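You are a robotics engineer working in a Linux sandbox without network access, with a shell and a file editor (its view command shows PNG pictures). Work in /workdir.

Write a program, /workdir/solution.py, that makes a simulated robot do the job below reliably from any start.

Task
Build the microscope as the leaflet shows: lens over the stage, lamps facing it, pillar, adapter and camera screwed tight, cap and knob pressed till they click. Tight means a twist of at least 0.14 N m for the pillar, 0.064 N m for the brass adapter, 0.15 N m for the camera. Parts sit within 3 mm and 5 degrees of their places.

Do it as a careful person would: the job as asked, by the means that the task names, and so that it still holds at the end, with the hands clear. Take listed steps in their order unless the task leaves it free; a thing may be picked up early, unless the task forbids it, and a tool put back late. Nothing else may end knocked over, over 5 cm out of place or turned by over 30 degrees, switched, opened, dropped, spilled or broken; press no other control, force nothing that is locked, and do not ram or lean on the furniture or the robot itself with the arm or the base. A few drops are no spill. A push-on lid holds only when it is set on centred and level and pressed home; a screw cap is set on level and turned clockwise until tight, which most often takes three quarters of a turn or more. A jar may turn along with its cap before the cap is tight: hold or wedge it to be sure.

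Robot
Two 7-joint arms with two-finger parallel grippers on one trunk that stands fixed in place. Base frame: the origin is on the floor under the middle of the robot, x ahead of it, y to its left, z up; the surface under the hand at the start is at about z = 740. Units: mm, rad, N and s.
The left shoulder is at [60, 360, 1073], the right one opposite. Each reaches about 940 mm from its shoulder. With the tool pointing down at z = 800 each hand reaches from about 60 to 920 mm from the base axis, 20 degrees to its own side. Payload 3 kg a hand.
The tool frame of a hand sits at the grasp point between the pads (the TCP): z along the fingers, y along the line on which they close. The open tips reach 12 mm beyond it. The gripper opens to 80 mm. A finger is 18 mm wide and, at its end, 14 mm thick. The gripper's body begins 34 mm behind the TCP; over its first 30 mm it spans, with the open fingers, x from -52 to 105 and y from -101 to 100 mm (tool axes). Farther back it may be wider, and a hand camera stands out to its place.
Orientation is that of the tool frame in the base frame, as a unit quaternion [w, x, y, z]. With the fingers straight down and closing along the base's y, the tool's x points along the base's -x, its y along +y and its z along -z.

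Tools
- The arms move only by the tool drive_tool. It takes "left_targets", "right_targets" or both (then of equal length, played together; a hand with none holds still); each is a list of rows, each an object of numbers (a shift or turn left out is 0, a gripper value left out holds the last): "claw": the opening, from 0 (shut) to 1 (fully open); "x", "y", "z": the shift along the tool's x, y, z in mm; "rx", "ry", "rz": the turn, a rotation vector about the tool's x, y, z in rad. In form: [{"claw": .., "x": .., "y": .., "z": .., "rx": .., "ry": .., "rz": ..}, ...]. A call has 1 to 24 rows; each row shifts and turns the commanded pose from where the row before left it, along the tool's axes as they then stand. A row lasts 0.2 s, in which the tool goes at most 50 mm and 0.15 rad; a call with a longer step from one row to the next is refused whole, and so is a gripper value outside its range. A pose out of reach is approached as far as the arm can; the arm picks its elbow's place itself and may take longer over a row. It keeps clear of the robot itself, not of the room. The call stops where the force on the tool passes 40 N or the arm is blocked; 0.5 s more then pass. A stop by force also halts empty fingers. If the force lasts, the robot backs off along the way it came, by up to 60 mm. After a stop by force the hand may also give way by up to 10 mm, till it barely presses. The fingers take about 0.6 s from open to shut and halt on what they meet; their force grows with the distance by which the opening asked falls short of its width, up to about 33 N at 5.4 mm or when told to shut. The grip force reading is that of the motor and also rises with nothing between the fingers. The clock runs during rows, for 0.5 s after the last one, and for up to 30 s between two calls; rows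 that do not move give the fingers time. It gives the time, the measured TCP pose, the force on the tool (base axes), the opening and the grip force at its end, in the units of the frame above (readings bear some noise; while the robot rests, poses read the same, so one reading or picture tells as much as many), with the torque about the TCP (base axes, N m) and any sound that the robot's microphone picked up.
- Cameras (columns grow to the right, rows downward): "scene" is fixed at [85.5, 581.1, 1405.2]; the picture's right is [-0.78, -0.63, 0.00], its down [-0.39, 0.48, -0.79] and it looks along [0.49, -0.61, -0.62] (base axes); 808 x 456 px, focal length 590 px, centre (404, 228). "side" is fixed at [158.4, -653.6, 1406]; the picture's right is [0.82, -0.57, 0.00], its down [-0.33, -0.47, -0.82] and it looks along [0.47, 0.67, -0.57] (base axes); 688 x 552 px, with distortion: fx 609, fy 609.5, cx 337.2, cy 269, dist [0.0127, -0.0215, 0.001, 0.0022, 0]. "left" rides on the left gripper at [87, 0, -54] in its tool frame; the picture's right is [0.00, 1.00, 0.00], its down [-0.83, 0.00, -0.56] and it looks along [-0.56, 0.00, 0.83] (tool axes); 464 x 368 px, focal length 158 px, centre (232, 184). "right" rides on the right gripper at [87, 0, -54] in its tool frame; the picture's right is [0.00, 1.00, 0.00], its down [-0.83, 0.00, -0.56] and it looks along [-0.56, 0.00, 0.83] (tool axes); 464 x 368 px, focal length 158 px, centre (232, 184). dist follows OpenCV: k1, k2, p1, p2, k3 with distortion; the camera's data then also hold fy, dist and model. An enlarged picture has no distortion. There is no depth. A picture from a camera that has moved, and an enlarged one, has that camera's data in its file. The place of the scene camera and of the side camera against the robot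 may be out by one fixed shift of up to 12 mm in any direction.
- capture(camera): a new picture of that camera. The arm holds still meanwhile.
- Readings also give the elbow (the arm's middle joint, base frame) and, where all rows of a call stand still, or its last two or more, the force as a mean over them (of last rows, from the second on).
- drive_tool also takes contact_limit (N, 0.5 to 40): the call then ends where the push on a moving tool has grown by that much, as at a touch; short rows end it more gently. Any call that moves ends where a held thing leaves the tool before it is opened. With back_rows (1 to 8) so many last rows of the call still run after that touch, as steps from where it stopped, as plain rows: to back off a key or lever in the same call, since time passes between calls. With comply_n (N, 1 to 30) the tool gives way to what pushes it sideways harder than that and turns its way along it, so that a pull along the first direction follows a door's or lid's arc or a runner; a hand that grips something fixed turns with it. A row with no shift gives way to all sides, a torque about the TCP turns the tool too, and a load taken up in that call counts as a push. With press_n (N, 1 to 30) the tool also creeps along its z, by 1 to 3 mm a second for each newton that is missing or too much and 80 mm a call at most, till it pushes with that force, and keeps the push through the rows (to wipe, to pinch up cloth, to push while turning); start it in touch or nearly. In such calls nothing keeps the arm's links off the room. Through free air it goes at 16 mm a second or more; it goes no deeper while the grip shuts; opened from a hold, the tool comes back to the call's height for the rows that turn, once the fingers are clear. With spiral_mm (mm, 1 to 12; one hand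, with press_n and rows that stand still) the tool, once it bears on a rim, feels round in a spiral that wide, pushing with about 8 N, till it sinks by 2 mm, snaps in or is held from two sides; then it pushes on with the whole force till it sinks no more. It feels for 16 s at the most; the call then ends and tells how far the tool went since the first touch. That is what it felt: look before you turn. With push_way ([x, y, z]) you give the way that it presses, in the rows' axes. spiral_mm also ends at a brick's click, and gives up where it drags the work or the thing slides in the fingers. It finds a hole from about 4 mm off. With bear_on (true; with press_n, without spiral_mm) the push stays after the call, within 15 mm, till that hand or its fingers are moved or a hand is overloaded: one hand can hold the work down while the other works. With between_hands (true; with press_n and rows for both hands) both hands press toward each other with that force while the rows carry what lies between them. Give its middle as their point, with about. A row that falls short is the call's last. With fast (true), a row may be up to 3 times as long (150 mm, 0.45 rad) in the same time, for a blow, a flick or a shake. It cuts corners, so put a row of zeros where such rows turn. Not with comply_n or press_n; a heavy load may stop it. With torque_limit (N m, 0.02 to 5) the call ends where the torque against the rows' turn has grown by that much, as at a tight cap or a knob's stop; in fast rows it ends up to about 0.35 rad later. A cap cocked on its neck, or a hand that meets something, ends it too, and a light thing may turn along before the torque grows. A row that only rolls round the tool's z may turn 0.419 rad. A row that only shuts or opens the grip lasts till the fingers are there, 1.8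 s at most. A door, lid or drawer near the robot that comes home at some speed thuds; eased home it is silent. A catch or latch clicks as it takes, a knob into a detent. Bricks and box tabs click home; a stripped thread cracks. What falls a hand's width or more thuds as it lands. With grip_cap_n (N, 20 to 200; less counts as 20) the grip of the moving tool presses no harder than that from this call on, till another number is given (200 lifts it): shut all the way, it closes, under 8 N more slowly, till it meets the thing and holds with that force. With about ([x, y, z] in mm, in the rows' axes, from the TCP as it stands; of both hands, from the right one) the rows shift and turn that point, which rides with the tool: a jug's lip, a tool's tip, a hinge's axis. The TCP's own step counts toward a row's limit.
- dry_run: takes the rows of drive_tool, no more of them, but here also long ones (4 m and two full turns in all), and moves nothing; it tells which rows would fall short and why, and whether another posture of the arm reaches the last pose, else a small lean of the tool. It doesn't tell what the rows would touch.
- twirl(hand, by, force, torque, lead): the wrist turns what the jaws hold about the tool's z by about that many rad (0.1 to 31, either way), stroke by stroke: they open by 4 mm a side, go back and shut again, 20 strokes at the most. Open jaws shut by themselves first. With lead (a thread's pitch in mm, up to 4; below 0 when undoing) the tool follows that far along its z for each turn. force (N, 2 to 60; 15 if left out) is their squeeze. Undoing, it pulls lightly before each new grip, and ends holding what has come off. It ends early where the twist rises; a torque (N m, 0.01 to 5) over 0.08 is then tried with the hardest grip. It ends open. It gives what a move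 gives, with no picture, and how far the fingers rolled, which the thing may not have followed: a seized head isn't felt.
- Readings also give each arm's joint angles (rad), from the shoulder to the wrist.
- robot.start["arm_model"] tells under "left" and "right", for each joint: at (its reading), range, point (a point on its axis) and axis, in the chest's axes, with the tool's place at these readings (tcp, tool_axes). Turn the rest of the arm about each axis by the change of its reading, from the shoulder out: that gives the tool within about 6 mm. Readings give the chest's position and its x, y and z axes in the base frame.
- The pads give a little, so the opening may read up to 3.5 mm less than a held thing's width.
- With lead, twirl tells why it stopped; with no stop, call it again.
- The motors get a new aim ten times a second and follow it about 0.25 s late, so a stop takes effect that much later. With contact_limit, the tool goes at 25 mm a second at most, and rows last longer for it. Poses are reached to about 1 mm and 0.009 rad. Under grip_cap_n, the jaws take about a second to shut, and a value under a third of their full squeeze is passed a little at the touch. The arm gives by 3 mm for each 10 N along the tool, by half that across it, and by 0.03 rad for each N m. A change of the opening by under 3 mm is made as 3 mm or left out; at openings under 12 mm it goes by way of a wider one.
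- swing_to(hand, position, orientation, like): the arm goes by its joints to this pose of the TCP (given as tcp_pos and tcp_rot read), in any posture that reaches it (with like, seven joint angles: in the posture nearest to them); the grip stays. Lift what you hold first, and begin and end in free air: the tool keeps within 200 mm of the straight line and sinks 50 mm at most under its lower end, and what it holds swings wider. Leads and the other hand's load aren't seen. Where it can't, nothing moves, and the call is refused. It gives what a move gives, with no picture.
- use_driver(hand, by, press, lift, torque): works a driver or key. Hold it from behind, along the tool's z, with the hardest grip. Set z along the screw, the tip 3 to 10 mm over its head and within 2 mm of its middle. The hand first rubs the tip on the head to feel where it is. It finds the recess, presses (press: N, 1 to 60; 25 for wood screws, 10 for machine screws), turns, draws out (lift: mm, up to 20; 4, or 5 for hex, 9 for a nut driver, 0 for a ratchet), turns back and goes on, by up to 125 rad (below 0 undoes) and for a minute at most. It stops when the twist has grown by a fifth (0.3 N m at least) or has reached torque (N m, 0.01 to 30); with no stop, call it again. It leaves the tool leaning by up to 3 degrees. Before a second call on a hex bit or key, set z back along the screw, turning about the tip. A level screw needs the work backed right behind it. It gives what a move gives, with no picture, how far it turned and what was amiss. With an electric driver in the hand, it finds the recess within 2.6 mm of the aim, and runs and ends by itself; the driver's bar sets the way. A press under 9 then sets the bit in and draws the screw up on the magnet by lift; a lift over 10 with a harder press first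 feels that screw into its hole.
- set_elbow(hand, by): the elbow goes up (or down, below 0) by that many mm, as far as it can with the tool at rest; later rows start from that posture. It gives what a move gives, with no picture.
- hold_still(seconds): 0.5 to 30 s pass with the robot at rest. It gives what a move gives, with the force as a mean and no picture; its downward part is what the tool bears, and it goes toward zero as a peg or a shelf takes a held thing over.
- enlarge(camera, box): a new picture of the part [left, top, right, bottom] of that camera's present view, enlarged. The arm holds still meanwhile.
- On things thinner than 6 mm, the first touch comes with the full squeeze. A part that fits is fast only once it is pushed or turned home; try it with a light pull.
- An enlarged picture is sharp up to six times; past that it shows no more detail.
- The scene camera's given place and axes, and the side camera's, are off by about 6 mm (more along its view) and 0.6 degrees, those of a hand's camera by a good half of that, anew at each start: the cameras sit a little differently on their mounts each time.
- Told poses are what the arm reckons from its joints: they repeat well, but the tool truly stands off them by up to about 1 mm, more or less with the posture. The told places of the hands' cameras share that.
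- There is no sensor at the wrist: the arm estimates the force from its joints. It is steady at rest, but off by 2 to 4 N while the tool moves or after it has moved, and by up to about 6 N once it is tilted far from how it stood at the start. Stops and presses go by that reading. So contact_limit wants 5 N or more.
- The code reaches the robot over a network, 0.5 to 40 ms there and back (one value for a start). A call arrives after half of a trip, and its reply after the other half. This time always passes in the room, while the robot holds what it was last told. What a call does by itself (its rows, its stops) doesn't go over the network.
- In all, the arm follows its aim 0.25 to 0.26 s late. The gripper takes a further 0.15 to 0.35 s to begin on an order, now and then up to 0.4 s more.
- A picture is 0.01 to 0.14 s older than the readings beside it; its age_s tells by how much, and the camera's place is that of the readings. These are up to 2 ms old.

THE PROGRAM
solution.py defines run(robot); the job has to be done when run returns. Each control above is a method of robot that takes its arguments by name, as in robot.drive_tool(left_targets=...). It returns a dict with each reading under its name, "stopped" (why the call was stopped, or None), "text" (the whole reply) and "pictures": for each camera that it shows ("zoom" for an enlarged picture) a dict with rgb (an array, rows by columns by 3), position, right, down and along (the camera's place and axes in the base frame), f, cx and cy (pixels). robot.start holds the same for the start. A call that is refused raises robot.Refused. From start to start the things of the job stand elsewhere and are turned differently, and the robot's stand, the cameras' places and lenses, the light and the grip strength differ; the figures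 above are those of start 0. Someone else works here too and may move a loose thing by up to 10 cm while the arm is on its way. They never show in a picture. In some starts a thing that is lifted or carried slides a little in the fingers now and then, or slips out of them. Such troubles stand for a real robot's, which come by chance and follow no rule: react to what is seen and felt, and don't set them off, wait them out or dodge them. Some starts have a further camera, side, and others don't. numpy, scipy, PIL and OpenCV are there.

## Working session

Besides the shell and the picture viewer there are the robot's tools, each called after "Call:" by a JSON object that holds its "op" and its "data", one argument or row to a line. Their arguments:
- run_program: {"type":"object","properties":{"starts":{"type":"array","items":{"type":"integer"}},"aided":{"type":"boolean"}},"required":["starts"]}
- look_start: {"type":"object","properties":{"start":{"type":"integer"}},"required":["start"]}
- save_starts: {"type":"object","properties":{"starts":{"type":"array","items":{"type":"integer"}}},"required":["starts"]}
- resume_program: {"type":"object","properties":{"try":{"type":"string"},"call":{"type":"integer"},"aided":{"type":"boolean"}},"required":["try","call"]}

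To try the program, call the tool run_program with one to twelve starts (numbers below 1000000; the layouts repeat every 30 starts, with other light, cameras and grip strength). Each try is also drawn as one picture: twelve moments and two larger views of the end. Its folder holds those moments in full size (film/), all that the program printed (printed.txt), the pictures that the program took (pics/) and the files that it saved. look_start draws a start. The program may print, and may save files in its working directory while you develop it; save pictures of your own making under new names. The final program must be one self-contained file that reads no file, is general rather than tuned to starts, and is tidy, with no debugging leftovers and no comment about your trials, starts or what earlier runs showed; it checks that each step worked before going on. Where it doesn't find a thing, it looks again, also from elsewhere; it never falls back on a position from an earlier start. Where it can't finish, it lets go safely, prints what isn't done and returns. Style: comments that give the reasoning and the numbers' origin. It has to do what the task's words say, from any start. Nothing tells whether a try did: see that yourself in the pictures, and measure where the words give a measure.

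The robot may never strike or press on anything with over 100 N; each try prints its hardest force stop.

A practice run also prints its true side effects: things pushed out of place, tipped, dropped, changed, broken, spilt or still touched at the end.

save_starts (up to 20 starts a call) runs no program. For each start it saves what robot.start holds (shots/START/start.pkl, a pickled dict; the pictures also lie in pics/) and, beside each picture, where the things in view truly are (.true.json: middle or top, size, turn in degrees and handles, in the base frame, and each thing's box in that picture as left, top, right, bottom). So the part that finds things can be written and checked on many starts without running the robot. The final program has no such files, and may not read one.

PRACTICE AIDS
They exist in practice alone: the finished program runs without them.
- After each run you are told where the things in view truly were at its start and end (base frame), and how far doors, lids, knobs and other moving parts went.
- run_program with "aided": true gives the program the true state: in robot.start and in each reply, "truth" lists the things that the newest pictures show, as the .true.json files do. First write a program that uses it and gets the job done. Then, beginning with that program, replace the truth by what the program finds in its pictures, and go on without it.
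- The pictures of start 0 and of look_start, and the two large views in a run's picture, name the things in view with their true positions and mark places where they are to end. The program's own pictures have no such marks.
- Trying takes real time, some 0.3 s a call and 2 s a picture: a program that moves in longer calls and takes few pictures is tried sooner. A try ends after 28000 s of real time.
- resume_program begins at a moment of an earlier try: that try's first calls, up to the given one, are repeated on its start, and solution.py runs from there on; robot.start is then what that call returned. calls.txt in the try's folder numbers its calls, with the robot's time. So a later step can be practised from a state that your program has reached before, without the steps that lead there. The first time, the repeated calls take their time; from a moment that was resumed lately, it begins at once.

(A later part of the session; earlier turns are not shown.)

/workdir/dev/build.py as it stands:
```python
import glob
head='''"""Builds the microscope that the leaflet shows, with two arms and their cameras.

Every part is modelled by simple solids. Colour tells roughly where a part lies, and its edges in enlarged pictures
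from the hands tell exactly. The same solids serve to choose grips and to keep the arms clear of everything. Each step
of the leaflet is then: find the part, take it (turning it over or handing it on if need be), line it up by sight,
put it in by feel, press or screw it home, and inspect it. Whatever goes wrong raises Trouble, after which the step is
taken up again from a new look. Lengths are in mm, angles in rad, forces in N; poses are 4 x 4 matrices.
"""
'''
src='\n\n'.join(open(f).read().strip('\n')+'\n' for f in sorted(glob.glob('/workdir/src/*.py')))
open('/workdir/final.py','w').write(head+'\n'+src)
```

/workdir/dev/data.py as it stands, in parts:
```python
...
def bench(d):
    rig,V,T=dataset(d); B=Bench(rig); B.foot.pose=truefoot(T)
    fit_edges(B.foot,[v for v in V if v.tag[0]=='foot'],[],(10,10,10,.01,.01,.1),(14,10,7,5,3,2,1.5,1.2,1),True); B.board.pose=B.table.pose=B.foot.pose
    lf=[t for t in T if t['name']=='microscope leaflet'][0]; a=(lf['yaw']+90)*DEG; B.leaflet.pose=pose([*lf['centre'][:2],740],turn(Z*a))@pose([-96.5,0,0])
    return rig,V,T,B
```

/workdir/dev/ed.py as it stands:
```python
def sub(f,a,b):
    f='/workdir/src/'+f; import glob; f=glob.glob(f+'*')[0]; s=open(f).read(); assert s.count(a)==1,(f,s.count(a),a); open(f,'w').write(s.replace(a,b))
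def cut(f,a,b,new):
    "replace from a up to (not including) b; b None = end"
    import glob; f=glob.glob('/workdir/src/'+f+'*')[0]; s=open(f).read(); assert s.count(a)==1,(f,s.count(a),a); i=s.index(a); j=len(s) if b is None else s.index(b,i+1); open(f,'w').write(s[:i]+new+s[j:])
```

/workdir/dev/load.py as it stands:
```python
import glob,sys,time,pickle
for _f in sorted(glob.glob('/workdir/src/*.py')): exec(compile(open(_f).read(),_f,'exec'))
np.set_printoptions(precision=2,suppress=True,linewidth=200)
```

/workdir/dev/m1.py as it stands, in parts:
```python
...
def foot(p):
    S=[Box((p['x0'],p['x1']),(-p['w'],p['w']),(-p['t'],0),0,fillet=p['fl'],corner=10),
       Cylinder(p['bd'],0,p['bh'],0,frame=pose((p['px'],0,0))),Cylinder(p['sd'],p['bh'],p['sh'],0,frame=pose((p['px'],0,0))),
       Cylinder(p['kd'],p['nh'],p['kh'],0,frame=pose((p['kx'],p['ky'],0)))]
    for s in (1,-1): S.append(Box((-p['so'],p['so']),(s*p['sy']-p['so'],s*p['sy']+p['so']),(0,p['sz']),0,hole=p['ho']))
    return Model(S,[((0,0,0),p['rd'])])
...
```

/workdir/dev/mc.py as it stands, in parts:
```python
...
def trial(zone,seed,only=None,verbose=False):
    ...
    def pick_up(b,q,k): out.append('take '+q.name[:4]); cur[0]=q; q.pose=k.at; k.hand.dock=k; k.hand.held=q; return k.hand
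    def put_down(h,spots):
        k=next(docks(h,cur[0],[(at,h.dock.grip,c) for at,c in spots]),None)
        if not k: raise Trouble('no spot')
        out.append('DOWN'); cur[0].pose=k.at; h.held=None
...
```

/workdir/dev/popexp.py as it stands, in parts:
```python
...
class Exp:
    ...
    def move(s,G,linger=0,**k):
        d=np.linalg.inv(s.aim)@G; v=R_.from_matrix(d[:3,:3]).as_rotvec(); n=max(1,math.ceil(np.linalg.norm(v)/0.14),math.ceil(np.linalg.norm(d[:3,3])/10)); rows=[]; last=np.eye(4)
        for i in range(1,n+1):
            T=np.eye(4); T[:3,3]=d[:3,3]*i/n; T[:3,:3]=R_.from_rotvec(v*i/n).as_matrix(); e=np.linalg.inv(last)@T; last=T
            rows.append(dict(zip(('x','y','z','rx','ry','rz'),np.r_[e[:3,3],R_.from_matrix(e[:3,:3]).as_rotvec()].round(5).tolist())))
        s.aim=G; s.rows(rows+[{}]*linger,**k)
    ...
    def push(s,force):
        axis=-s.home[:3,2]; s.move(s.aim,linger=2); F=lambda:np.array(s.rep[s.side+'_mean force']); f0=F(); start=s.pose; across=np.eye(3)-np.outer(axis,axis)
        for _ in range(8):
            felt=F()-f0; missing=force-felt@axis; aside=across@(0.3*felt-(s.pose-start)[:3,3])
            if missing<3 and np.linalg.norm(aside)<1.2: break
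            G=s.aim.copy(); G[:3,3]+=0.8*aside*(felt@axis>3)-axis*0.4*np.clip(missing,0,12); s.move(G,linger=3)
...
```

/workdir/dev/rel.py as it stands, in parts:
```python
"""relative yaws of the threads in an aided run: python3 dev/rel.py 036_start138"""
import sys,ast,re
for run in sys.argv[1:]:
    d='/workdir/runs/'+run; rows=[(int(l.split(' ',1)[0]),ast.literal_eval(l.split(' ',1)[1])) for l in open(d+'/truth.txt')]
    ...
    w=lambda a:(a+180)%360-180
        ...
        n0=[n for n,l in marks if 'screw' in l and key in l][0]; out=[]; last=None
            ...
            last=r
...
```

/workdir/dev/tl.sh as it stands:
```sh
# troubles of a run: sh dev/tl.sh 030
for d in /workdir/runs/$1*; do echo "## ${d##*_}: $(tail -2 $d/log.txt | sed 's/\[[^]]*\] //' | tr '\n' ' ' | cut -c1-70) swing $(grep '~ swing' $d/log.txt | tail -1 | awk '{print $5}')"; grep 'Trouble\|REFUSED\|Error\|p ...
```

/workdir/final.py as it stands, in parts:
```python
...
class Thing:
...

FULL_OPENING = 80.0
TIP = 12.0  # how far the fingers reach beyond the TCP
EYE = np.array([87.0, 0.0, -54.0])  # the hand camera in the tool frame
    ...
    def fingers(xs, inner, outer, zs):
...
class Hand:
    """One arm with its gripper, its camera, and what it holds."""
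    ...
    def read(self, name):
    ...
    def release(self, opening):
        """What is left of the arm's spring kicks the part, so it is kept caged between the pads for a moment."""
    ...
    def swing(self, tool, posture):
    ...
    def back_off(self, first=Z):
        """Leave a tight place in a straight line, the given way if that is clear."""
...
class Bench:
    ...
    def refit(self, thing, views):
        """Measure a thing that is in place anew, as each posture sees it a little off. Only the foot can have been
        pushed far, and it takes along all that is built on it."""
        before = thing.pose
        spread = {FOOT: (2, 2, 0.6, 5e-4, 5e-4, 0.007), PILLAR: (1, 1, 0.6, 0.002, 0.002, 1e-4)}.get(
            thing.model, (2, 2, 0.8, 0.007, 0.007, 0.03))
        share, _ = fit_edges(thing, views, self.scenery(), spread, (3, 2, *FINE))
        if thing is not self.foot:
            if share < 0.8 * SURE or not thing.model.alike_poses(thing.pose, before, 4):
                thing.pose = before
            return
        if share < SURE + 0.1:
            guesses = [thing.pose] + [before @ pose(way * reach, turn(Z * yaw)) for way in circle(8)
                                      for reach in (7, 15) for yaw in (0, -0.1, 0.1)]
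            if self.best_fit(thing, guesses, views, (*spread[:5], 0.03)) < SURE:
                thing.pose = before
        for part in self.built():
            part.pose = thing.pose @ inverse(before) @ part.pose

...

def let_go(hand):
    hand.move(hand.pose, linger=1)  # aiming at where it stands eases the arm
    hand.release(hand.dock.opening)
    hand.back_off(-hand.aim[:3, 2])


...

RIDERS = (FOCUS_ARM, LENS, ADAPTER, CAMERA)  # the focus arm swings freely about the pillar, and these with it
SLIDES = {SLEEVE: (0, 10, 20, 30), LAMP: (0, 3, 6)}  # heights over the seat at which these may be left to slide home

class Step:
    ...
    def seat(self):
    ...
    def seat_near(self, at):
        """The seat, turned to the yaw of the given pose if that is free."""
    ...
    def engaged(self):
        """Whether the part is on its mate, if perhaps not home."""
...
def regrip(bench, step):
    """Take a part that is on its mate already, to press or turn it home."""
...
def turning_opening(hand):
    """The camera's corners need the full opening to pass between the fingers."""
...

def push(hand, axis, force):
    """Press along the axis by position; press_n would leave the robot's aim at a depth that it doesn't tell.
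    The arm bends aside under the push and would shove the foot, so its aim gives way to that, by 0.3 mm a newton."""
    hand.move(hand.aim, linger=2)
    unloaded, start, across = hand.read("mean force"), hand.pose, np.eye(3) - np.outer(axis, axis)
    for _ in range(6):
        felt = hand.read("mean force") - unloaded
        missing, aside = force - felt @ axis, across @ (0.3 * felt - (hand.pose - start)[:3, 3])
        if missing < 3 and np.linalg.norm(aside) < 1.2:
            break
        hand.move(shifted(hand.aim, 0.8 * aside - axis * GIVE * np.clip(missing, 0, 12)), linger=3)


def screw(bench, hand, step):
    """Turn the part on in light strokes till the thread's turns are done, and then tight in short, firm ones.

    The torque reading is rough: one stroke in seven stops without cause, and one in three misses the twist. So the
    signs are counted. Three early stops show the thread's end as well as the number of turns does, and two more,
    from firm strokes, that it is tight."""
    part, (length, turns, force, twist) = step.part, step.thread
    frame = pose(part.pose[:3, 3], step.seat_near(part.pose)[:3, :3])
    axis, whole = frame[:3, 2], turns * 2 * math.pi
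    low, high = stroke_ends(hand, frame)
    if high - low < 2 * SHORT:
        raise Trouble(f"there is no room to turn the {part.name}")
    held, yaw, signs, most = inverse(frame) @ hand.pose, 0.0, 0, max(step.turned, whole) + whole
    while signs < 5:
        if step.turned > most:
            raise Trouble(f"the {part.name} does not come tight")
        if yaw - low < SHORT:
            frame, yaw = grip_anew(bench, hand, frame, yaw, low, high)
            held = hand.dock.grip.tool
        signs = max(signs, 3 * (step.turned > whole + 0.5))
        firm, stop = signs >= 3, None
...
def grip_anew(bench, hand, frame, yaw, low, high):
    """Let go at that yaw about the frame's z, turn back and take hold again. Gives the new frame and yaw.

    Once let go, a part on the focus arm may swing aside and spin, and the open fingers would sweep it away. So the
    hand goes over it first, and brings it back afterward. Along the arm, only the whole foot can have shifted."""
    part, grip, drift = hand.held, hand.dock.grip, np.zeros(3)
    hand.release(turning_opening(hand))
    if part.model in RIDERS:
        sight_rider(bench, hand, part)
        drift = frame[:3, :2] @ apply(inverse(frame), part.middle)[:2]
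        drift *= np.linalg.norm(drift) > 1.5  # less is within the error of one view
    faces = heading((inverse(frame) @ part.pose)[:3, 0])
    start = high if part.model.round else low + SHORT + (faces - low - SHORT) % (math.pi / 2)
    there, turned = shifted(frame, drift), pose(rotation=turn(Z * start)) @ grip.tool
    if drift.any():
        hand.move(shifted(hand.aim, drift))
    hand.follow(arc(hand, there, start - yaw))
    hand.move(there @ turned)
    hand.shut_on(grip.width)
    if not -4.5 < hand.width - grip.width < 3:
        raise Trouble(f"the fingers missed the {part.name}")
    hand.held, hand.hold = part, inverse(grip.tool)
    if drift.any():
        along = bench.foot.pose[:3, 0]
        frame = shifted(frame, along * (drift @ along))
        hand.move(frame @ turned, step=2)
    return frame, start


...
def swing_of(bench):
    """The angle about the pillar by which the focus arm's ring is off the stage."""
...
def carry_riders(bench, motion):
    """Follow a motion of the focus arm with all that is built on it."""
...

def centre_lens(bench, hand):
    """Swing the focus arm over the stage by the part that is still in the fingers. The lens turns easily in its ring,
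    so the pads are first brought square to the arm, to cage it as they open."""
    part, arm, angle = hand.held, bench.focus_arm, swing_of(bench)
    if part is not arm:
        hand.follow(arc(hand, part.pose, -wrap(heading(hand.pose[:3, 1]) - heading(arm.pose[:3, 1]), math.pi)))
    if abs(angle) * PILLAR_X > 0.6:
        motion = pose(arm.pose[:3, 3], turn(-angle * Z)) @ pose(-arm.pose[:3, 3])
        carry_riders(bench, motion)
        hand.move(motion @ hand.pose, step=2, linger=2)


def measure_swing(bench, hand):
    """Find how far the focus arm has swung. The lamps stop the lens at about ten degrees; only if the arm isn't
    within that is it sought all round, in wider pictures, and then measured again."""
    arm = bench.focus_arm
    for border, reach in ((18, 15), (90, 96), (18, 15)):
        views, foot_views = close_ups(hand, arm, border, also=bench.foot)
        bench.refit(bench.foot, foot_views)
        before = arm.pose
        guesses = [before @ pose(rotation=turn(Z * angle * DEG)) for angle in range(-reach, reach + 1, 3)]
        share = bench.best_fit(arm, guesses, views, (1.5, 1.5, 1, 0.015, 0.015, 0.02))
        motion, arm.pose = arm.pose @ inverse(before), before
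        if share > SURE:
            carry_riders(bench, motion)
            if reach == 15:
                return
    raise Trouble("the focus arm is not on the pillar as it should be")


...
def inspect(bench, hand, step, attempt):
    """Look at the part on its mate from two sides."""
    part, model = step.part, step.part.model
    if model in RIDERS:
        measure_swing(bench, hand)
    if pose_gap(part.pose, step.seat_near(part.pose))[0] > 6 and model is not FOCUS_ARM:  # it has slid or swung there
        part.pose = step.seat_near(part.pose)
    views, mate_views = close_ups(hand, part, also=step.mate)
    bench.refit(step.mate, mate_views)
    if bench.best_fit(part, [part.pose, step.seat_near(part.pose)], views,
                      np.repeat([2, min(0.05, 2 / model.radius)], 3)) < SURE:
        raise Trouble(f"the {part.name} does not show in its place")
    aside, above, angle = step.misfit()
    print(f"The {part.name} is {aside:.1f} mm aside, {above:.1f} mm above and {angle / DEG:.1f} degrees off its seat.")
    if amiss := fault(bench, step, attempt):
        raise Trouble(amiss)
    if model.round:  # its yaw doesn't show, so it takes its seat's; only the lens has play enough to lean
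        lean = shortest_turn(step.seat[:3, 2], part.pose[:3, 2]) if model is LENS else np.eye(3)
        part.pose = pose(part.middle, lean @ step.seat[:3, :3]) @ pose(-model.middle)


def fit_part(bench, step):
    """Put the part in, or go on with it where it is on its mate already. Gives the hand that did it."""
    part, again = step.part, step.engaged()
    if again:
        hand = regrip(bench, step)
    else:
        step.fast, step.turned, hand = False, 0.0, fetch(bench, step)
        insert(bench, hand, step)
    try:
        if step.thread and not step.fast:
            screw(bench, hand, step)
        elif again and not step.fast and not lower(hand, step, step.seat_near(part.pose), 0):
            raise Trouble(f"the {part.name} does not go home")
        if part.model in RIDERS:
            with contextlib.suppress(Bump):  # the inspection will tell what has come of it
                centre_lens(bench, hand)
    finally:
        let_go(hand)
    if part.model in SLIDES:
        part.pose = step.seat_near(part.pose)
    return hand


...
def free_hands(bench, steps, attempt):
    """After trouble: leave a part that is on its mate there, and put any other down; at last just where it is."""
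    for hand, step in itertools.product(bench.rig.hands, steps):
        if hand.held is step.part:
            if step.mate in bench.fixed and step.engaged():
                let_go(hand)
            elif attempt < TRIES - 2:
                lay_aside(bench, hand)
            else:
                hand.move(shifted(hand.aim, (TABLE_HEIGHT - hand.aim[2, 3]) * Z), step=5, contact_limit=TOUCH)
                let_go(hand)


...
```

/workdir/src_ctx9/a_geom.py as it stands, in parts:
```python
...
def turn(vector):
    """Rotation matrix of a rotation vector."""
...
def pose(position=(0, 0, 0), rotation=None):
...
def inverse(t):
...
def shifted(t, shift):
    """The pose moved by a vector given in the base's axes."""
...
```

```bash
cd /workdir; cat > /tmp/e1.py <<'EOF'
exec(open('/workdir/dev/ed.py').read())
sub('l_','''RIDERS = (FOCUS_ARM, LENS, ADAPTER, CAMERA)  # the focus arm swings freely about the pillar, and these with it
''','''RIDERS = (FOCUS_ARM, *OPTICS)  # the focus arm swings freely about the pillar, and the optics with it
''')
sub('c_','''FULL_OPENING = 80.0
''','''OPTICS = (LENS, ADAPTER, CAMERA)  # screwed together, these stand loose in the focus arm's ring

FULL_OPENING = 80.0
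''')
cut('n_','def push(hand','def screw(','')
sub('k_','''def let_go(hand):
    hand.move(hand.pose, linger=1)  # aiming at where it stands eases the arm
    hand.release(hand.dock.opening)
    hand.back_off(-hand.aim[:3, 2])
''','''def push(hand, axis, force):
    """Press against the axis by position; press_n would leave the robot's aim at a depth that it doesn't tell.
    The arm bends aside under the push and would shove the foot, so its aim gives way to that, by 0.3 mm a newton."""
    hand.move(hand.aim, linger=2)
    unloaded, start, across = hand.read("mean force"), hand.pose, np.eye(3) - np.outer(axis, axis)
    for _ in range(6):
        felt = hand.read("mean force") - unloaded
        missing, aside = force - felt @ axis, across @ (0.3 * felt - (hand.pose - start)[:3, 3])
        if missing < 3 and np.linalg.norm(aside) < 1.2:
            break
        hand.move(shifted(hand.aim, 0.8 * aside - axis * GIVE * np.clip(missing, 0, 12)), linger=3)


def release_seated(hand, opening):
    """Open the fingers on a part that is on its mate. A lens that is free to rock in its ring as they open may
    kick, which undoes the threads, so the optics are pressed flat on the ring till then."""
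    eased, rocks = hand.aim, hand.held.model in OPTICS
    if rocks:
        with contextlib.suppress(Bump):
            push(hand, -eased[:3, 2], 1.5 * TOUCH)
    hand.release(opening)
    if rocks:
        hand.move(eased)


def let_go(hand, seated=False):
    hand.move(hand.pose, linger=1)  # aiming at where it stands eases the arm
    if seated and hand.held:
        release_seated(hand, hand.dock.opening)
    else:
        hand.release(hand.dock.opening)
    hand.back_off(-hand.aim[:3, 2])
''')
sub('n_','''    hand.release(turning_opening(hand))
''','''    release_seated(hand, turning_opening(hand))
''')
sub('o_','''    finally:
        let_go(hand)
''','''    finally:
        let_go(hand, seated=True)
''')
sub('o_','''            if step.mate in bench.fixed and step.engaged():
                let_go(hand)
''','''            if step.mate in bench.fixed and step.engaged():
                let_go(hand, seated=True)
''')
cut('o_','def centre_lens','def measure_swing','''def hang_focus_arm(bench, swing):
    """Follow the focus arm to its place at that swing. A measured tilt is too rough to turn a thread about, so it
    takes the one that the play of its collar gives it: 1.1 mm over the collar's height of 33.5 mm."""
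    collar = bench.foot.pose @ pose((PILLAR_X, 0, 74), turn(Z * swing))
    carry_riders(bench, collar @ pose((0.55, 0, 0.6), turn(-Y * 1.1 / 33.5)) @ inverse(bench.focus_arm.pose))


def centre_lens(bench, hand):
    """Swing the focus arm over the stage by the part that is still in the fingers."""
    pivot, angle = bench.focus_arm.pose[:3, 3], swing_of(bench)
    if abs(angle) * PILLAR_X > 0.6:
        motion = pose(pivot, turn(-angle * Z)) @ pose(-pivot)
        carry_riders(bench, motion)
        hand.move(motion @ hand.pose, step=2, linger=2)


''')
sub('o_','''        motion, arm.pose = arm.pose @ inverse(before), before
        if share > SURE:
            carry_riders(bench, motion)
''','''        swing, arm.pose = swing_of(bench), before
        if share > SURE:
            hang_focus_arm(bench, swing)
''')
cut('o_','    if model.round:  # its yaw','def fit_part','''    if model.round:  # its yaw doesn't show, and its tilt is known better from its seat
        part.pose = pose(part.middle, step.seat[:3, :3]) @ pose(-model.middle)
    elif model is FOCUS_ARM:
        hang_focus_arm(bench, swing_of(bench))


''')
sub('o_','''    if again:
        hand = regrip(bench, step)
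''','''    if again:
        if step.thread:  # a thread holds it straight
            part.pose = pose(part.middle, step.seat_near(part.pose)[:3, :3]) @ pose(-part.model.middle)
        hand = regrip(bench, step)
''')
sub('h_','thing.model, (2, 2, 0.8, 0.007, 0.007, 0.03))','thing.model, (2, 2, 0.8, 0.002, 0.002, 0.03))')
EOF
python3 /tmp/e1.py; grep -n "def pose\b\|def pose(" -A8 src/a_geom.py; grep -n "def changed" -A8 src/b_solids.py; grep -n "def likely_changes" -B1 -A6 src/*.py
```

```text
34:def pose(position=(0, 0, 0), rotation=None):
35-    out = np.eye(4)
36-    out[:3, 3] = position
37-    if rotation is not None:
38-        out[:3, :3] = rotation
39-    return out
40-
41-
42-def inverse(t):
204:    def changed(self, at, change):
205-        """The pose after three shifts and three turns about the middle, in the base's axes."""
206-        middle = apply(at, self.middle)
207-        return pose(middle + change[:3], turn(change[3:6])) @ shifted(at, -middle)
208-
209-    @functools.cached_property
210-    def samples(self):
211-        """Some 200 patches of the outer surface: points, normals, areas and colours."""
212-        step = math.sqrt(sum(len(p) * a for s in self.solids for p, _, a, _ in s.surface(self.radius)) / 220)
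src/d_vision.py-142-
src/d_vision.py:143:def likely_changes(spread):
src/d_vision.py-144-    return np.diag(spread) if np.ndim(spread) == 1 else spread
src/d_vision.py-145-
src/d_vision.py-146-
src/d_vision.py-147-def fit_edges(thing, views, scenery, spread=(3, 3, 3, 0.15, 0.15, 0.15), reaches=(2.5, *FINE), calibrate=False):
src/d_vision.py-148-    """Move the thing till its edges meet those in the views (Gauss-Newton with robust weights).
src/d_vision.py-149-
```

```bash
cd /workdir; cat > /tmp/e2.py <<'EOF'
exec(open('/workdir/dev/ed.py').read())
cut('k_','def let_go(hand, seated','def put_down','''def let_go(hand, release=Hand.release):
    hand.move(hand.pose, linger=1)  # aiming at where it stands eases the arm
    release(hand, hand.dock.opening)
    hand.back_off(-hand.aim[:3, 2])


''')
sub('k_','eased, rocks = hand.aim, hand.held.model in OPTICS','eased, rocks = hand.aim, hand.held and hand.held.model in OPTICS')
sub('o_','''    finally:
        let_go(hand, seated=True)''','''    finally:
        let_go(hand, release_seated)''')
sub('o_','let_go(hand, seated=True)','let_go(hand, release_seated)')
EOF
python3 /tmp/e2.py; echo "exec(open('/workdir/dev/wrap.py').read())" > solution.py; python3 dev/build.py; python3 -c "import final"
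```

```text
(no output)
```

Call:
{"op": "run_program", "data": {
  "starts": [155,161,167,173,175,181],
  "aided": true
}}

```text
start 155: the program ran to its end; ended at 1910 s after 1384 calls; force stops 0; side effects: none; picture: runs/044_start155/film.png
truly, at the start (base frame, mm): stage disc middle [393.0, 225.0, 761.0], turned -90.0 degrees; lamp middle [352.0, 33.0, 757.0], turned -111.0 degrees; lamp middle [677.0, -226.0, 748.0], turned -40.0 degrees; height sleeve middle [669.0, 280.0, 775.0], turned -150.0 degrees; focus arm middle [479.0, 300.0, 765.0], turned -90.0 degrees; zoom lens middle [593.0, -45.0, 784.0], turned -90.0 degrees; dimmer knob middle [490.0, 384.0, 756.0], turned -15.0 degrees; pillar middle [593.0, 215.0, 837.0], turned -90.0 degrees; pillar cap middle [668.0, -122.0, 747.0], turned 47.0 degrees; brass adapter middle [578.0, -118.0, 766.0], turned 149.0 degrees; camera middle [499.0, -69.0, 771.0], turned 14.0 degrees; white charging lead middle [617.0, -310.0, 742.0]; microscope foot middle [508.0, 85.0, 764.0], turned -90.0 degrees; microscope work board middle [493.0, 85.0, 751.0], turned -90.0 degrees; small flat plug middle [716.0, -284.0, 744.0], turned -90.0 degrees; wide plug middle [717.0, -336.0, 744.0], turned -90.0 degrees
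truly, at the end (base frame, mm): stage disc middle [483.0, 89.0, 765.0], turned -139.0 degrees; lamp middle [485.0, 141.0, 796.0], turned -91.0 degrees; lamp middle [483.0, 37.0, 796.0], turned 89.0 degrees; height sleeve middle [574.0, 87.0, 803.0], turned 178.0 degrees; focus arm middle [525.0, 89.0, 854.0], turned -92.0 degrees; zoom lens middle [484.0, 90.0, 833.0], turned 137.0 degrees; dimmer knob middle [437.0, 144.0, 775.0], turned 143.0 degrees; pillar middle [574.0, 87.0, 857.0], turned -24.0 degrees; pillar cap middle [574.0, 87.0, 945.0], turned 46.0 degrees; brass adapter middle [483.0, 90.0, 881.0], turned 23.0 degrees; camera middle [481.0, 90.0, 916.0], turned -144.0 degrees

start 161: the program ran to its end; ended at 1873 s after 1310 calls; force stops 0; side effects: none; picture: runs/044_start161/film.png
truly, at the start (base frame, mm): stage disc middle [543.0, 125.0, 761.0], turned -90.0 degrees; lamp middle [663.0, -132.0, 757.0], turned 17.0 degrees; lamp middle [769.0, -353.0, 770.0], turned -43.0 degrees; height sleeve middle [739.0, 279.0, 783.0], turned -174.0 degrees; focus arm middle [630.0, 200.0, 765.0], turned -90.0 degrees; zoom lens middle [734.0, -190.0, 784.0], turned -19.0 degrees; dimmer knob middle [548.0, 291.0, 756.0], turned 146.0 degrees; pillar middle [743.0, 115.0, 837.0], turned -90.0 degrees; pillar cap middle [763.0, -269.0, 755.0], turned -178.0 degrees; brass adapter middle [831.0, -311.0, 758.0], turned -120.0 degrees; camera middle [520.0, 32.0, 771.0], turned 28.0 degrees; microscope foot middle [658.0, -15.0, 764.0], turned -90.0 degrees; microscope work board middle [643.0, -15.0, 751.0], turned -90.0 degrees
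truly, at the end (base frame, mm): stage disc middle [610.0, -26.0, 765.0], turned -145.0 degrees; lamp middle [605.0, 26.0, 796.0], turned -85.0 degrees; lamp middle [614.0, -78.0, 796.0], turned 95.0 degrees; height sleeve middle [699.0, -18.0, 803.0], turned -154.0 degrees; focus arm middle [616.0, -137.0, 780.0], turned 51.0 degrees; zoom lens middle [734.0, -190.0, 784.0], turned -19.0 degrees; dimmer knob middle [557.0, 24.0, 775.0], turned -52.0 degrees; pillar middle [699.0, -18.0, 857.0], turned 7.0 degrees; pillar cap middle [763.0, -269.0, 755.0], turned -178.0 degrees; brass adapter middle [831.0, -311.0, 758.0], turned -120.0 degrees; camera middle [512.0, 32.0, 771.0], turned 17.0 degrees

start 167: the program ran to its end; ended at 1755 s after 1302 calls; force stops 4, the hardest at 40 N; side effects: none; picture: runs/044_start167/film.png
truly, at the start (base frame, mm): stage disc middle [493.0, 175.0, 761.0], turned -90.0 degrees; lamp middle [419.0, -85.0, 751.0], turned -77.0 degrees; lamp middle [751.0, -166.0, 770.0], turned 96.0 degrees; height sleeve middle [653.0, 227.0, 783.0], turned -63.0 degrees; focus arm middle [627.0, 306.0, 765.0], turned -85.0 degrees; zoom lens middle [460.0, 40.0, 784.0], turned 157.0 degrees; dimmer knob middle [527.0, 299.0, 756.0], turned 148.0 degrees; pillar middle [693.0, 165.0, 837.0], turned -90.0 degrees; pillar cap middle [719.0, -295.0, 747.0], turned 70.0 degrees; brass adapter middle [673.0, -182.0, 766.0], turned -96.0 degrees; camera middle [613.0, -99.0, 771.0], turned 51.0 degrees; white charging lead middle [717.0, -360.0, 742.0]; microscope foot middle [608.0, 35.0, 764.0], turned -90.0 degrees; microscope work board middle [593.0, 35.0, 751.0], turned -90.0 degrees; small flat plug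 middle [816.0, -334.0, 744.0], turned -90.0 degrees; black charging lead middle [718.0, -484.0, 742.0]
truly, at the end (base frame, mm): stage disc middle [586.0, 36.0, 765.0], turned -150.0 degrees; lamp middle [586.0, 88.0, 796.0], turned -90.0 degrees; lamp middle [586.0, -16.0, 796.0], turned 90.0 degrees; height sleeve middle [676.0, 36.0, 803.0], turned -144.0 degrees; focus arm middle [627.0, 37.0, 854.0], turned -91.0 degrees; zoom lens middle [587.0, 37.0, 833.0], turned -95.0 degrees; dimmer knob middle [538.0, 90.0, 775.0], turned -40.0 degrees; pillar middle [676.0, 36.0, 857.0], turned -8.0 degrees; pillar cap middle [676.0, 36.0, 945.0], turned 160.0 degrees; brass adapter middle [585.0, 38.0, 882.0], turned 49.0 degrees; camera middle [584.0, 38.0, 917.0], turned -14.0 degrees

start 173: the program ran to its end; ended at 1962 s after 1419 calls; force stops 1, the hardest at 40 N; side effects: none; picture: runs/044_start173/film.png
truly, at the start (base frame, mm): stage disc middle [493.0, 125.0, 761.0], turned -90.0 degrees; lamp middle [530.0, -136.0, 757.0], turned 23.0 degrees; lamp middle [660.0, -329.0, 756.0], turned -30.0 degrees; height sleeve middle [664.0, 272.0, 783.0], turned 139.0 degrees; focus arm middle [579.0, 200.0, 765.0], turned -90.0 degrees; zoom lens middle [446.0, -192.0, 784.0], turned 172.0 degrees; dimmer knob middle [431.0, 221.0, 752.0], turned 110.0 degrees; pillar middle [693.0, 115.0, 837.0], turned -90.0 degrees; pillar cap middle [738.0, -305.0, 755.0], turned -64.0 degrees; brass adapter middle [769.0, -236.0, 758.0], turned 174.0 degrees; camera middle [606.0, -134.0, 771.0], turned -27.0 degrees; microscope foot middle [608.0, -15.0, 764.0], turned -90.0 degrees; microscope work board middle [593.0, -15.0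, 751.0], turned -90.0 degrees; white charging lead middle [717.0, -410.0, 742.0]; black charging lead middle [718.0, -534.0, 742.0]; microscope leaflet middle [933.0, 77.0, 873.0], turned -87.0 degrees
truly, at the end (base frame, mm): stage disc middle [583.0, -15.0, 765.0], turned -130.0 degrees; lamp middle [583.0, 37.0, 796.0], turned -90.0 degrees; lamp middle [583.0, -67.0, 796.0], turned 90.0 degrees; height sleeve middle [673.0, -16.0, 803.0], turned 144.0 degrees; focus arm middle [624.0, -15.0, 854.0], turned -90.0 degrees; zoom lens middle [584.0, -15.0, 833.0], turned -44.0 degrees; dimmer knob middle [535.0, 39.0, 775.0], turned -122.0 degrees; pillar middle [673.0, -15.0, 857.0], turned -11.0 degrees; pillar cap middle [673.0, -15.0, 945.0], turned -69.0 degrees; brass adapter middle [582.0, -15.0, 882.0], turned 9.0 degrees; camera middle [581.0, -15.0, 917.0], turned -144.0 degrees

start 175: the program ran to its end; ended at 1974 s after 1411 calls; force stops 1, the hardest at 40 N; side effects: none; picture: runs/044_start175/film.png
truly, at the start (base frame, mm): stage disc middle [543.0, 125.0, 761.0], turned -90.0 degrees; lamp middle [635.0, 133.0, 757.0], turned -57.0 degrees; lamp middle [814.0, -281.0, 757.0], turned 6.0 degrees; height sleeve middle [755.0, 271.0, 783.0], turned -67.0 degrees; focus arm middle [583.0, 292.0, 765.0], turned 176.0 degrees; zoom lens middle [694.0, -158.0, 784.0], turned 47.0 degrees; dimmer knob middle [687.0, 304.0, 753.0], turned -156.0 degrees; pillar middle [743.0, 115.0, 837.0], turned -90.0 degrees; pillar cap middle [714.0, -332.0, 752.0], turned 164.0 degrees; brass adapter middle [772.0, -215.0, 766.0], turned 83.0 degrees; camera middle [472.0, -202.0, 767.0], turned 56.0 degrees; microscope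 foot middle [658.0, -15.0, 764.0], turned -90.0 degrees; microscope work board middle [643.0, -15.0, 751.0], turned -90.0 degrees
truly, at the end (base frame, mm): stage disc middle [634.0, -14.0, 765.0], turned -132.0 degrees; lamp middle [634.0, 38.0, 796.0], turned -90.0 degrees; lamp middle [634.0, -66.0, 796.0], turned 90.0 degrees; height sleeve middle [724.0, -14.0, 803.0], turned -64.0 degrees; focus arm middle [675.0, -14.0, 854.0], turned -91.0 degrees; zoom lens middle [635.0, -13.0, 833.0], turned 168.0 degrees; dimmer knob middle [586.0, 40.0, 775.0], turned 91.0 degrees; pillar middle [724.0, -14.0, 857.0], turned -18.0 degrees; pillar cap middle [724.0, -14.0, 945.0], turned 88.0 degrees; brass adapter middle [633.0, -14.0, 882.0], turned -106.0 degrees; camera middle [632.0, -14.0, 917.0], turned -62.0 degrees

start 181: the program ran to its end; ended at 1957 s after 1420 calls; force stops 2, the hardest at 40 N; side effects: none; picture: runs/044_start181/film.png
truly, at the start (base frame, mm): stage disc middle [443.0, 225.0, 761.0], turned -90.0 degrees; lamp middle [377.0, -46.0, 754.0], turned -127.0 degrees; lamp middle [683.0, -186.0, 757.0], turned 105.0 degrees; height sleeve middle [657.0, 329.0, 783.0], turned -23.0 degrees; focus arm middle [529.0, 300.0, 765.0], turned -90.0 degrees; zoom lens middle [750.0, 24.0, 773.0], turned 24.0 degrees; dimmer knob middle [514.0, 375.0, 756.0], turned -165.0 degrees; pillar middle [643.0, 215.0, 837.0], turned -90.0 degrees; pillar cap middle [402.0, -216.0, 755.0], turned -155.0 degrees; brass adapter middle [708.0, -243.0, 758.0], turned 173.0 degrees; camera middle [570.0, -43.0, 771.0], turned 34.0 degrees; microscope foot middle [558.0, 85.0, 764.0], turned -90.0 degrees; microscope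 work board middle [543.0, 85.0, 751.0], turned -90.0 degrees; white charging lead middle [667.0, -310.0, 742.0]; small flat plug middle [766.0, -284.0, 744.0], turned -90.0 degrees; microscope leaflet middle [874.0, 66.0, 873.0], turned -90.0 degrees
truly, at the end (base frame, mm): stage disc middle [534.0, 86.0, 765.0], turned -135.0 degrees; lamp middle [534.0, 138.0, 796.0], turned -90.0 degrees; lamp middle [534.0, 34.0, 796.0], turned 90.0 degrees; height sleeve middle [624.0, 85.0, 803.0], turned -23.0 degrees; focus arm middle [576.0, 86.0, 854.0], turned -91.0 degrees; zoom lens middle [535.0, 86.0, 833.0], turned -12.0 degrees; dimmer knob middle [486.0, 140.0, 775.0], turned -4.0 degrees; pillar middle [624.0, 86.0, 857.0], turned -4.0 degrees; pillar cap middle [624.0, 86.0, 945.0], turned -163.0 degrees; brass adapter middle [533.0, 86.0, 882.0], turned 38.0 degrees; camera middle [532.0, 86.0, 917.0], turned -110.0 degrees
```

```bash
cd /workdir; python3 dev/rel.py 044_start155 044_start167 044_start173 044_start175 044_start181 | sed -E 's/( P)+/ P/g' | awk '{printf "%s %s ...", $1,$2; for(i=(NF>22?NF-19:3);i<=NF;i++) printf " %s",$i; print ""}'; sh dev/tl.sh 044 110
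```

```text
start155 pillar ... C C P S P 67 P C P 66 S P 67 P C P T C P T
start155 adapter ... -114 P -115 P -114 P -115 P -114 P -115 P -114 P C P T C P T
start155 camera ... P -150 P 121 P 33 P -54 P -141 P -149 P C P -167 T C P T
start167 pillar ... P S P 81 P C P S P 80 P 81 P 80 P 81 P C P 82
start167 adapter ... P 151 P C P 145 S P 144 P 145 P 144 P 145 P 144 P C P
start167 camera ... P 114 P 24 P -67 P -156 P 115 P 25 P -42 P -55 P C P -63
start173 pillar ... 72 S P 80 T C C P S P 79 P C P S P C P
start173 adapter ... 73 P 60 P C P 52 S P 53 P 52 P 53 P 62 P C P 53
start173 camera ... P 27 P -63 P -151 P 119 P 30 P -60 P -134 P -143 P C P -153
start175 pillar ... 65 S P 73 C C P S P C P 72 S P C P
start175 adapter ... C P 87 S P 86 P 87 P 86 P 87 P 86 P 85 P C P 86
start175 camera ... P -134 P 135 P 48 P -41 P -129 P 142 P 63 P 60 P C P 44
start181 pillar ... S P 86 C C P S P 87 P C P S P C P 86 T C P
start181 adapter ... -122 P 149 P 66 P 58 P C P 50 49 S P C P T C P 50
start181 camera ... 40 P -50 P -139 P 132 P 43 P -47 P -124 P C P -148 T C P
## start155: The microscope is built. end cpu169  swing -1.1
[1259] the lens is not over the stage.
[1309] the lens is not over the stage.
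## start161: Not done: focus arm, cap, lens, adapter, camera. end cpu404  swing 
[108] the disc slipped out of the left hand.
[193] the lamp has slid in the fingers.
[236] it doesn't show how the lamp lies in the fingers.
[424] the pillar slipped out of the left hand.
[680] it doesn't show how the focus arm lies in the fingers.
[781] the focus arm does not go in.
[873] the focus arm does not go in.
[973] the focus arm does not go in.
[1066] the focus arm does not go in.
## start167: The microscope is built. end cpu113  swing -1.1
[1174] ! r [581.5 37.5 931.5] F [ 0. -0. 1.] w43.7 LIMIT
[1198] ! r [581.9 40. 929.8] F [-1. -1. 1.] w43.7 LIMIT
[1207] ! r [581.2 34.9 920.3] F [-2. -1. 2.] w43.9 LIMIT
[1215] ! r [582.5 38.2 914.3] F [-2. -0. 3.] w43.9 LIMIT
## start173: The microscope is built. end cpu148  swing -0.3
[148] the lamp is not where it was.
[175] the lamp slipped out of the right hand.
[657] the focus arm slipped out of the left hand.
[1078] ! r [580.1 -14.2 888.1] F [-3. 1. 2.] w32.7 LIMIT
## start175: The microscope is built. end cpu202  swing -0.9
[245] the lamp has slid in the fingers.
[245] there is no way to put the lamp in its place.
[245] there is no way to put the lamp in its place.
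[245] there is no way to put the lamp in its place.
[245] there is no way to put the lamp in its place.
[245] there is no way to put the lamp in its place.
[245] there is no way to put the lamp in its place.
[1064] ! r [633.5 -15.8 883.2] F [-2. -0. 2.] w33.0 LIMIT
## start181: The microscope is built. end cpu131  swing -0.8
[1281] ! r [531. 89.7 934. ] F [-2. -1. 1.] w43.7 LIMIT
[1284] ! r [531.4 91.1 934.2] F [ 2. -3. 2.] w43.7 LIMIT
[1327] the lens is not over the stage.
```

```bash
cd /workdir; grep -n "===== focus" runs/044_start161/log.txt | head -3; awk '/===== focus/{f=1} f' runs/044_start161/log.txt | cut -c1-170 | head -70
```

```text
136:[630 t900] ===== focus arm cpu82
156:[689 t986] ===== focus arm cpu110
193:[790 t1130] ===== focus arm cpu161
[630 t900] ===== focus arm cpu82
[638 t909] locate focus arm [629.2 199.6 764.7] t0 -> 
[638 t909] take focus arm [629.2 199.6 764.7] t0 l tilt0 z14 lean0 yaw60 o14 c0.0
[642 t917]    ~ glance focus arm [ 0.   0.2 -0. ] [-0. -0.  0.] 0.72
[650 t924]    ~ check_hold focus arm [ 0.1 -0.1  0.5] [-0.   0.2  0.5] 0.63
[650 t924] insert l focus arm [628.8 199.9 796.2] t0
[656 t934]    ~ check_hold focus arm [-0.2  0.6 -0.3] [ 0.1 -0.   0. ] 0.60
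[660 t940]    ~ check_hold focus arm [-0.7  0.1 -0.1] [0.  0.2 0.3] 0.58
[661 t940]    ~ refit pillar [-0.1 -0.1 -0. ] [0. 0. 0.] 0.63
[663 t948]    ! l [618.1 -15.4 947.9] F [-3.  1.  0.] w9.1 stopped in row 10 (left hand): the force on the tool changed by as muc 
[663 t948] lower l focus arm [679.5 -21.3 950.3] t1 0.00 -> 0.00
[668 t950]    ~ check_hold focus arm [1.  0.5 0.8] [ 0.9 -0.8  0.2] 0.59
[672 t956]    ~ check_hold focus arm [-0.2  0.3 -0.6] [-0.  -0.  -0.1] 0.56
[673 t956]    ~ refit pillar [-0.  0. -0.] [0. 0. 0.] 0.41
[675 t965]    ! l [617.1 -16.6 914.9] F [-3.  1. -3.] w9.1 stopped in row 18 (left hand): the force on the tool changed by as muc 
[675 t965] lower l focus arm [679.4 -21.6 915.6] t1 0.00 -> 0.00
[680 t969] Trouble: it doesn't show how the focus arm lies in the fingers.
[680 t969] lay_aside l
[680 t969] put_down l
[684 t980]    ! l [623.8 223.3 770.6] F [-2.  1.  0.] w8.4 stopped in row 3 (left hand): the force on the tool changed by as much 
[689 t986] ===== focus arm cpu110
[689 t986] survey r
[698 t1000]    ~ refit foot [0. 0. 0.] [0. 0. 0.] 0.26
[707 t1017] locate focus arm [645.7 166.2 764.8] t0 -> 
[707 t1017] take focus arm [645.7 166.2 764.8] t0 l tilt0 z14 lean0 yaw4 o14 c0.0
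[711 t1023]    ~ glance focus arm [-0.2  0.1  0.1] [-0.1 -0.   0. ] 0.71
[719 t1031]    ~ check_hold focus arm [ 0.   0.4 -0.3] [-0.1 -0.1 -0.2] 0.62
[719 t1031] insert l focus arm [644.5 166.9 796.3] t0
[725 t1040]    ~ check_hold focus arm [ 0.7  0.9 -0.7] [0.2 0.3 0.3] 0.60
[729 t1046]    ~ check_hold focus arm [-0.2 -0.2 -0.3] [-0.1  0.2  0.1] 0.60
[730 t1046]    ~ refit pillar [0. 0. 0.] [0. 0. 0.] 0.25
[732 t1054]    ! l [618.1 -15.9 960.6] F [-1.  0. -2.] w9.1 stopped in row 7 (left hand): the force on the tool changed by as much 
[732 t1054] lower l focus arm [680.3 -21.4 961.7] t1 0.00 -> 0.00
[737 t1056]    ~ check_hold focus arm [0.2 0.1 0.9] [ 0.7 -0.6 -0. ] 0.60
[741 t1062]    ~ check_hold focus arm [-0.4 -0.5 -0.6] [-0.   0.3 -0. ] 0.61
[742 t1062]    ~ refit pillar [0. 0. 0.] [0. 0. 0.] 0.25
[744 t1069]    ! l [618.5 -16.1 960.1] F [ 1.  1. -1.] w9.1 stopped in row 7 (left hand): the force on the tool changed by as much 
[744 t1069] lower l focus arm [680.4 -21.7 961.3] t1 0.00 -> 0.00
[749 t1072]    ~ check_hold focus arm [0.2 0.1 1.1] [ 0.6 -0.5  0.2] 0.61
[753 t1078]    ~ check_hold focus arm [ 0.2  0.5 -0.7] [ 0.  -0.2 -0.1] 0.60
[754 t1078]    ~ refit pillar [0. 0. 0.] [0. 0. 0.] 0.28
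[756 t1084]    ! l [618.  -15.8 959.6] F [-0.  1. -1.] w9.1 stopped in row 7 (left hand): the force on the tool changed by as much 
[756 t1084] lower l focus arm [680.3 -21.3 961. ] t0 0.00 -> 0.00
[761 t1087]    ~ check_hold focus arm [-0.3 -0.5  0.3] [ 1.  -0.4  0.3] 0.60
[765 t1093]    ~ check_hold focus arm [ 0.2  0.4 -0.1] [0.2 0.1 0.1] 0.59
[766 t1093]    ~ refit pillar [0. 0. 0.] [0. 0. 0.] 0.02
[768 t1099]    ! l [618.5 -16.9 959.9] F [-3.  2.  2.] w9.1 stopped in row 8 (left hand): the force on the tool changed by as much 
[768 t1099] lower l focus arm [680.8 -22.4 961. ] t1 0.00 -> 0.00
[773 t1102]    ~ check_hold focus arm [-0.2 -0.2  0.9] [ 0.3 -0.5 -0. ] 0.59
[777 t1108]    ~ check_hold focus arm [-0.2  0.2 -0.8] [0.2 0.5 0.1] 0.60
[778 t1108]    ~ refit pillar [0. 0. 0.] [0. 0. 0.] 0.03
[780 t1114]    ! l [618.9 -16.  960.2] F [ 1.  1. -1.] w9.1 stopped in row 7 (left hand): the force on the tool changed by as much 
[780 t1114] lower l focus arm [680.9 -21.4 961.1] t1 0.00 -> 0.00
[781 t1115] Trouble: the focus arm does not go in.
[781 t1115] lay_aside l
[781 t1115] put_down l
[785 t1123]    ! l [625.2 223.5 763.2] F [1. 1. 0.] w8.9 stopped in row 6 (left hand): the force on the tool changed by as much 
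[790 t1130] ===== focus arm cpu161
[790 t1130] survey r
[799 t1143]    ~ refit foot [0. 0. 0.] [0. 0. 0.] 0.28
[808 t1161] locate focus arm [646.1 165.7 764.7] t0 -> 
[808 t1161] take focus arm [646.1 165.7 764.7] t0 l tilt0 z14 lean0 yaw2 o14 c0.0
[812 t1167]    ~ glance focus arm [-0.1 -0.1  0.1] [-0. -0.  0.] 0.72
[820 t1175]    ~ check_hold focus arm [-1.4 -0.   0.5] [ 0.2  0.  -0.4] 0.61
[820 t1175] insert l focus arm [644.6 166.2 796.9] t0
[825 t1184]    ~ check_hold focus arm [ 0.3  3.  -1.7] [-0.7  0.6  2.7] 0.60
[829 t1189]    ~ check_hold focus arm [-0.8  0.1 -0.3] [-0.   0.2  0.1] 0.60
[830 t1189]    ~ refit pillar [0. 0. 0.] [0. 0. 0.] 0.06
[832 t1196]    ! l [619.1 -15.7 958.7] F [-1.  0.  1.] w8.9 stopped in row 8 (left hand): the force on the tool changed by as much 
[832 t1196] lower l focus arm [680.2 -21.8 960.6] t1 0.00 -> 0.00
```

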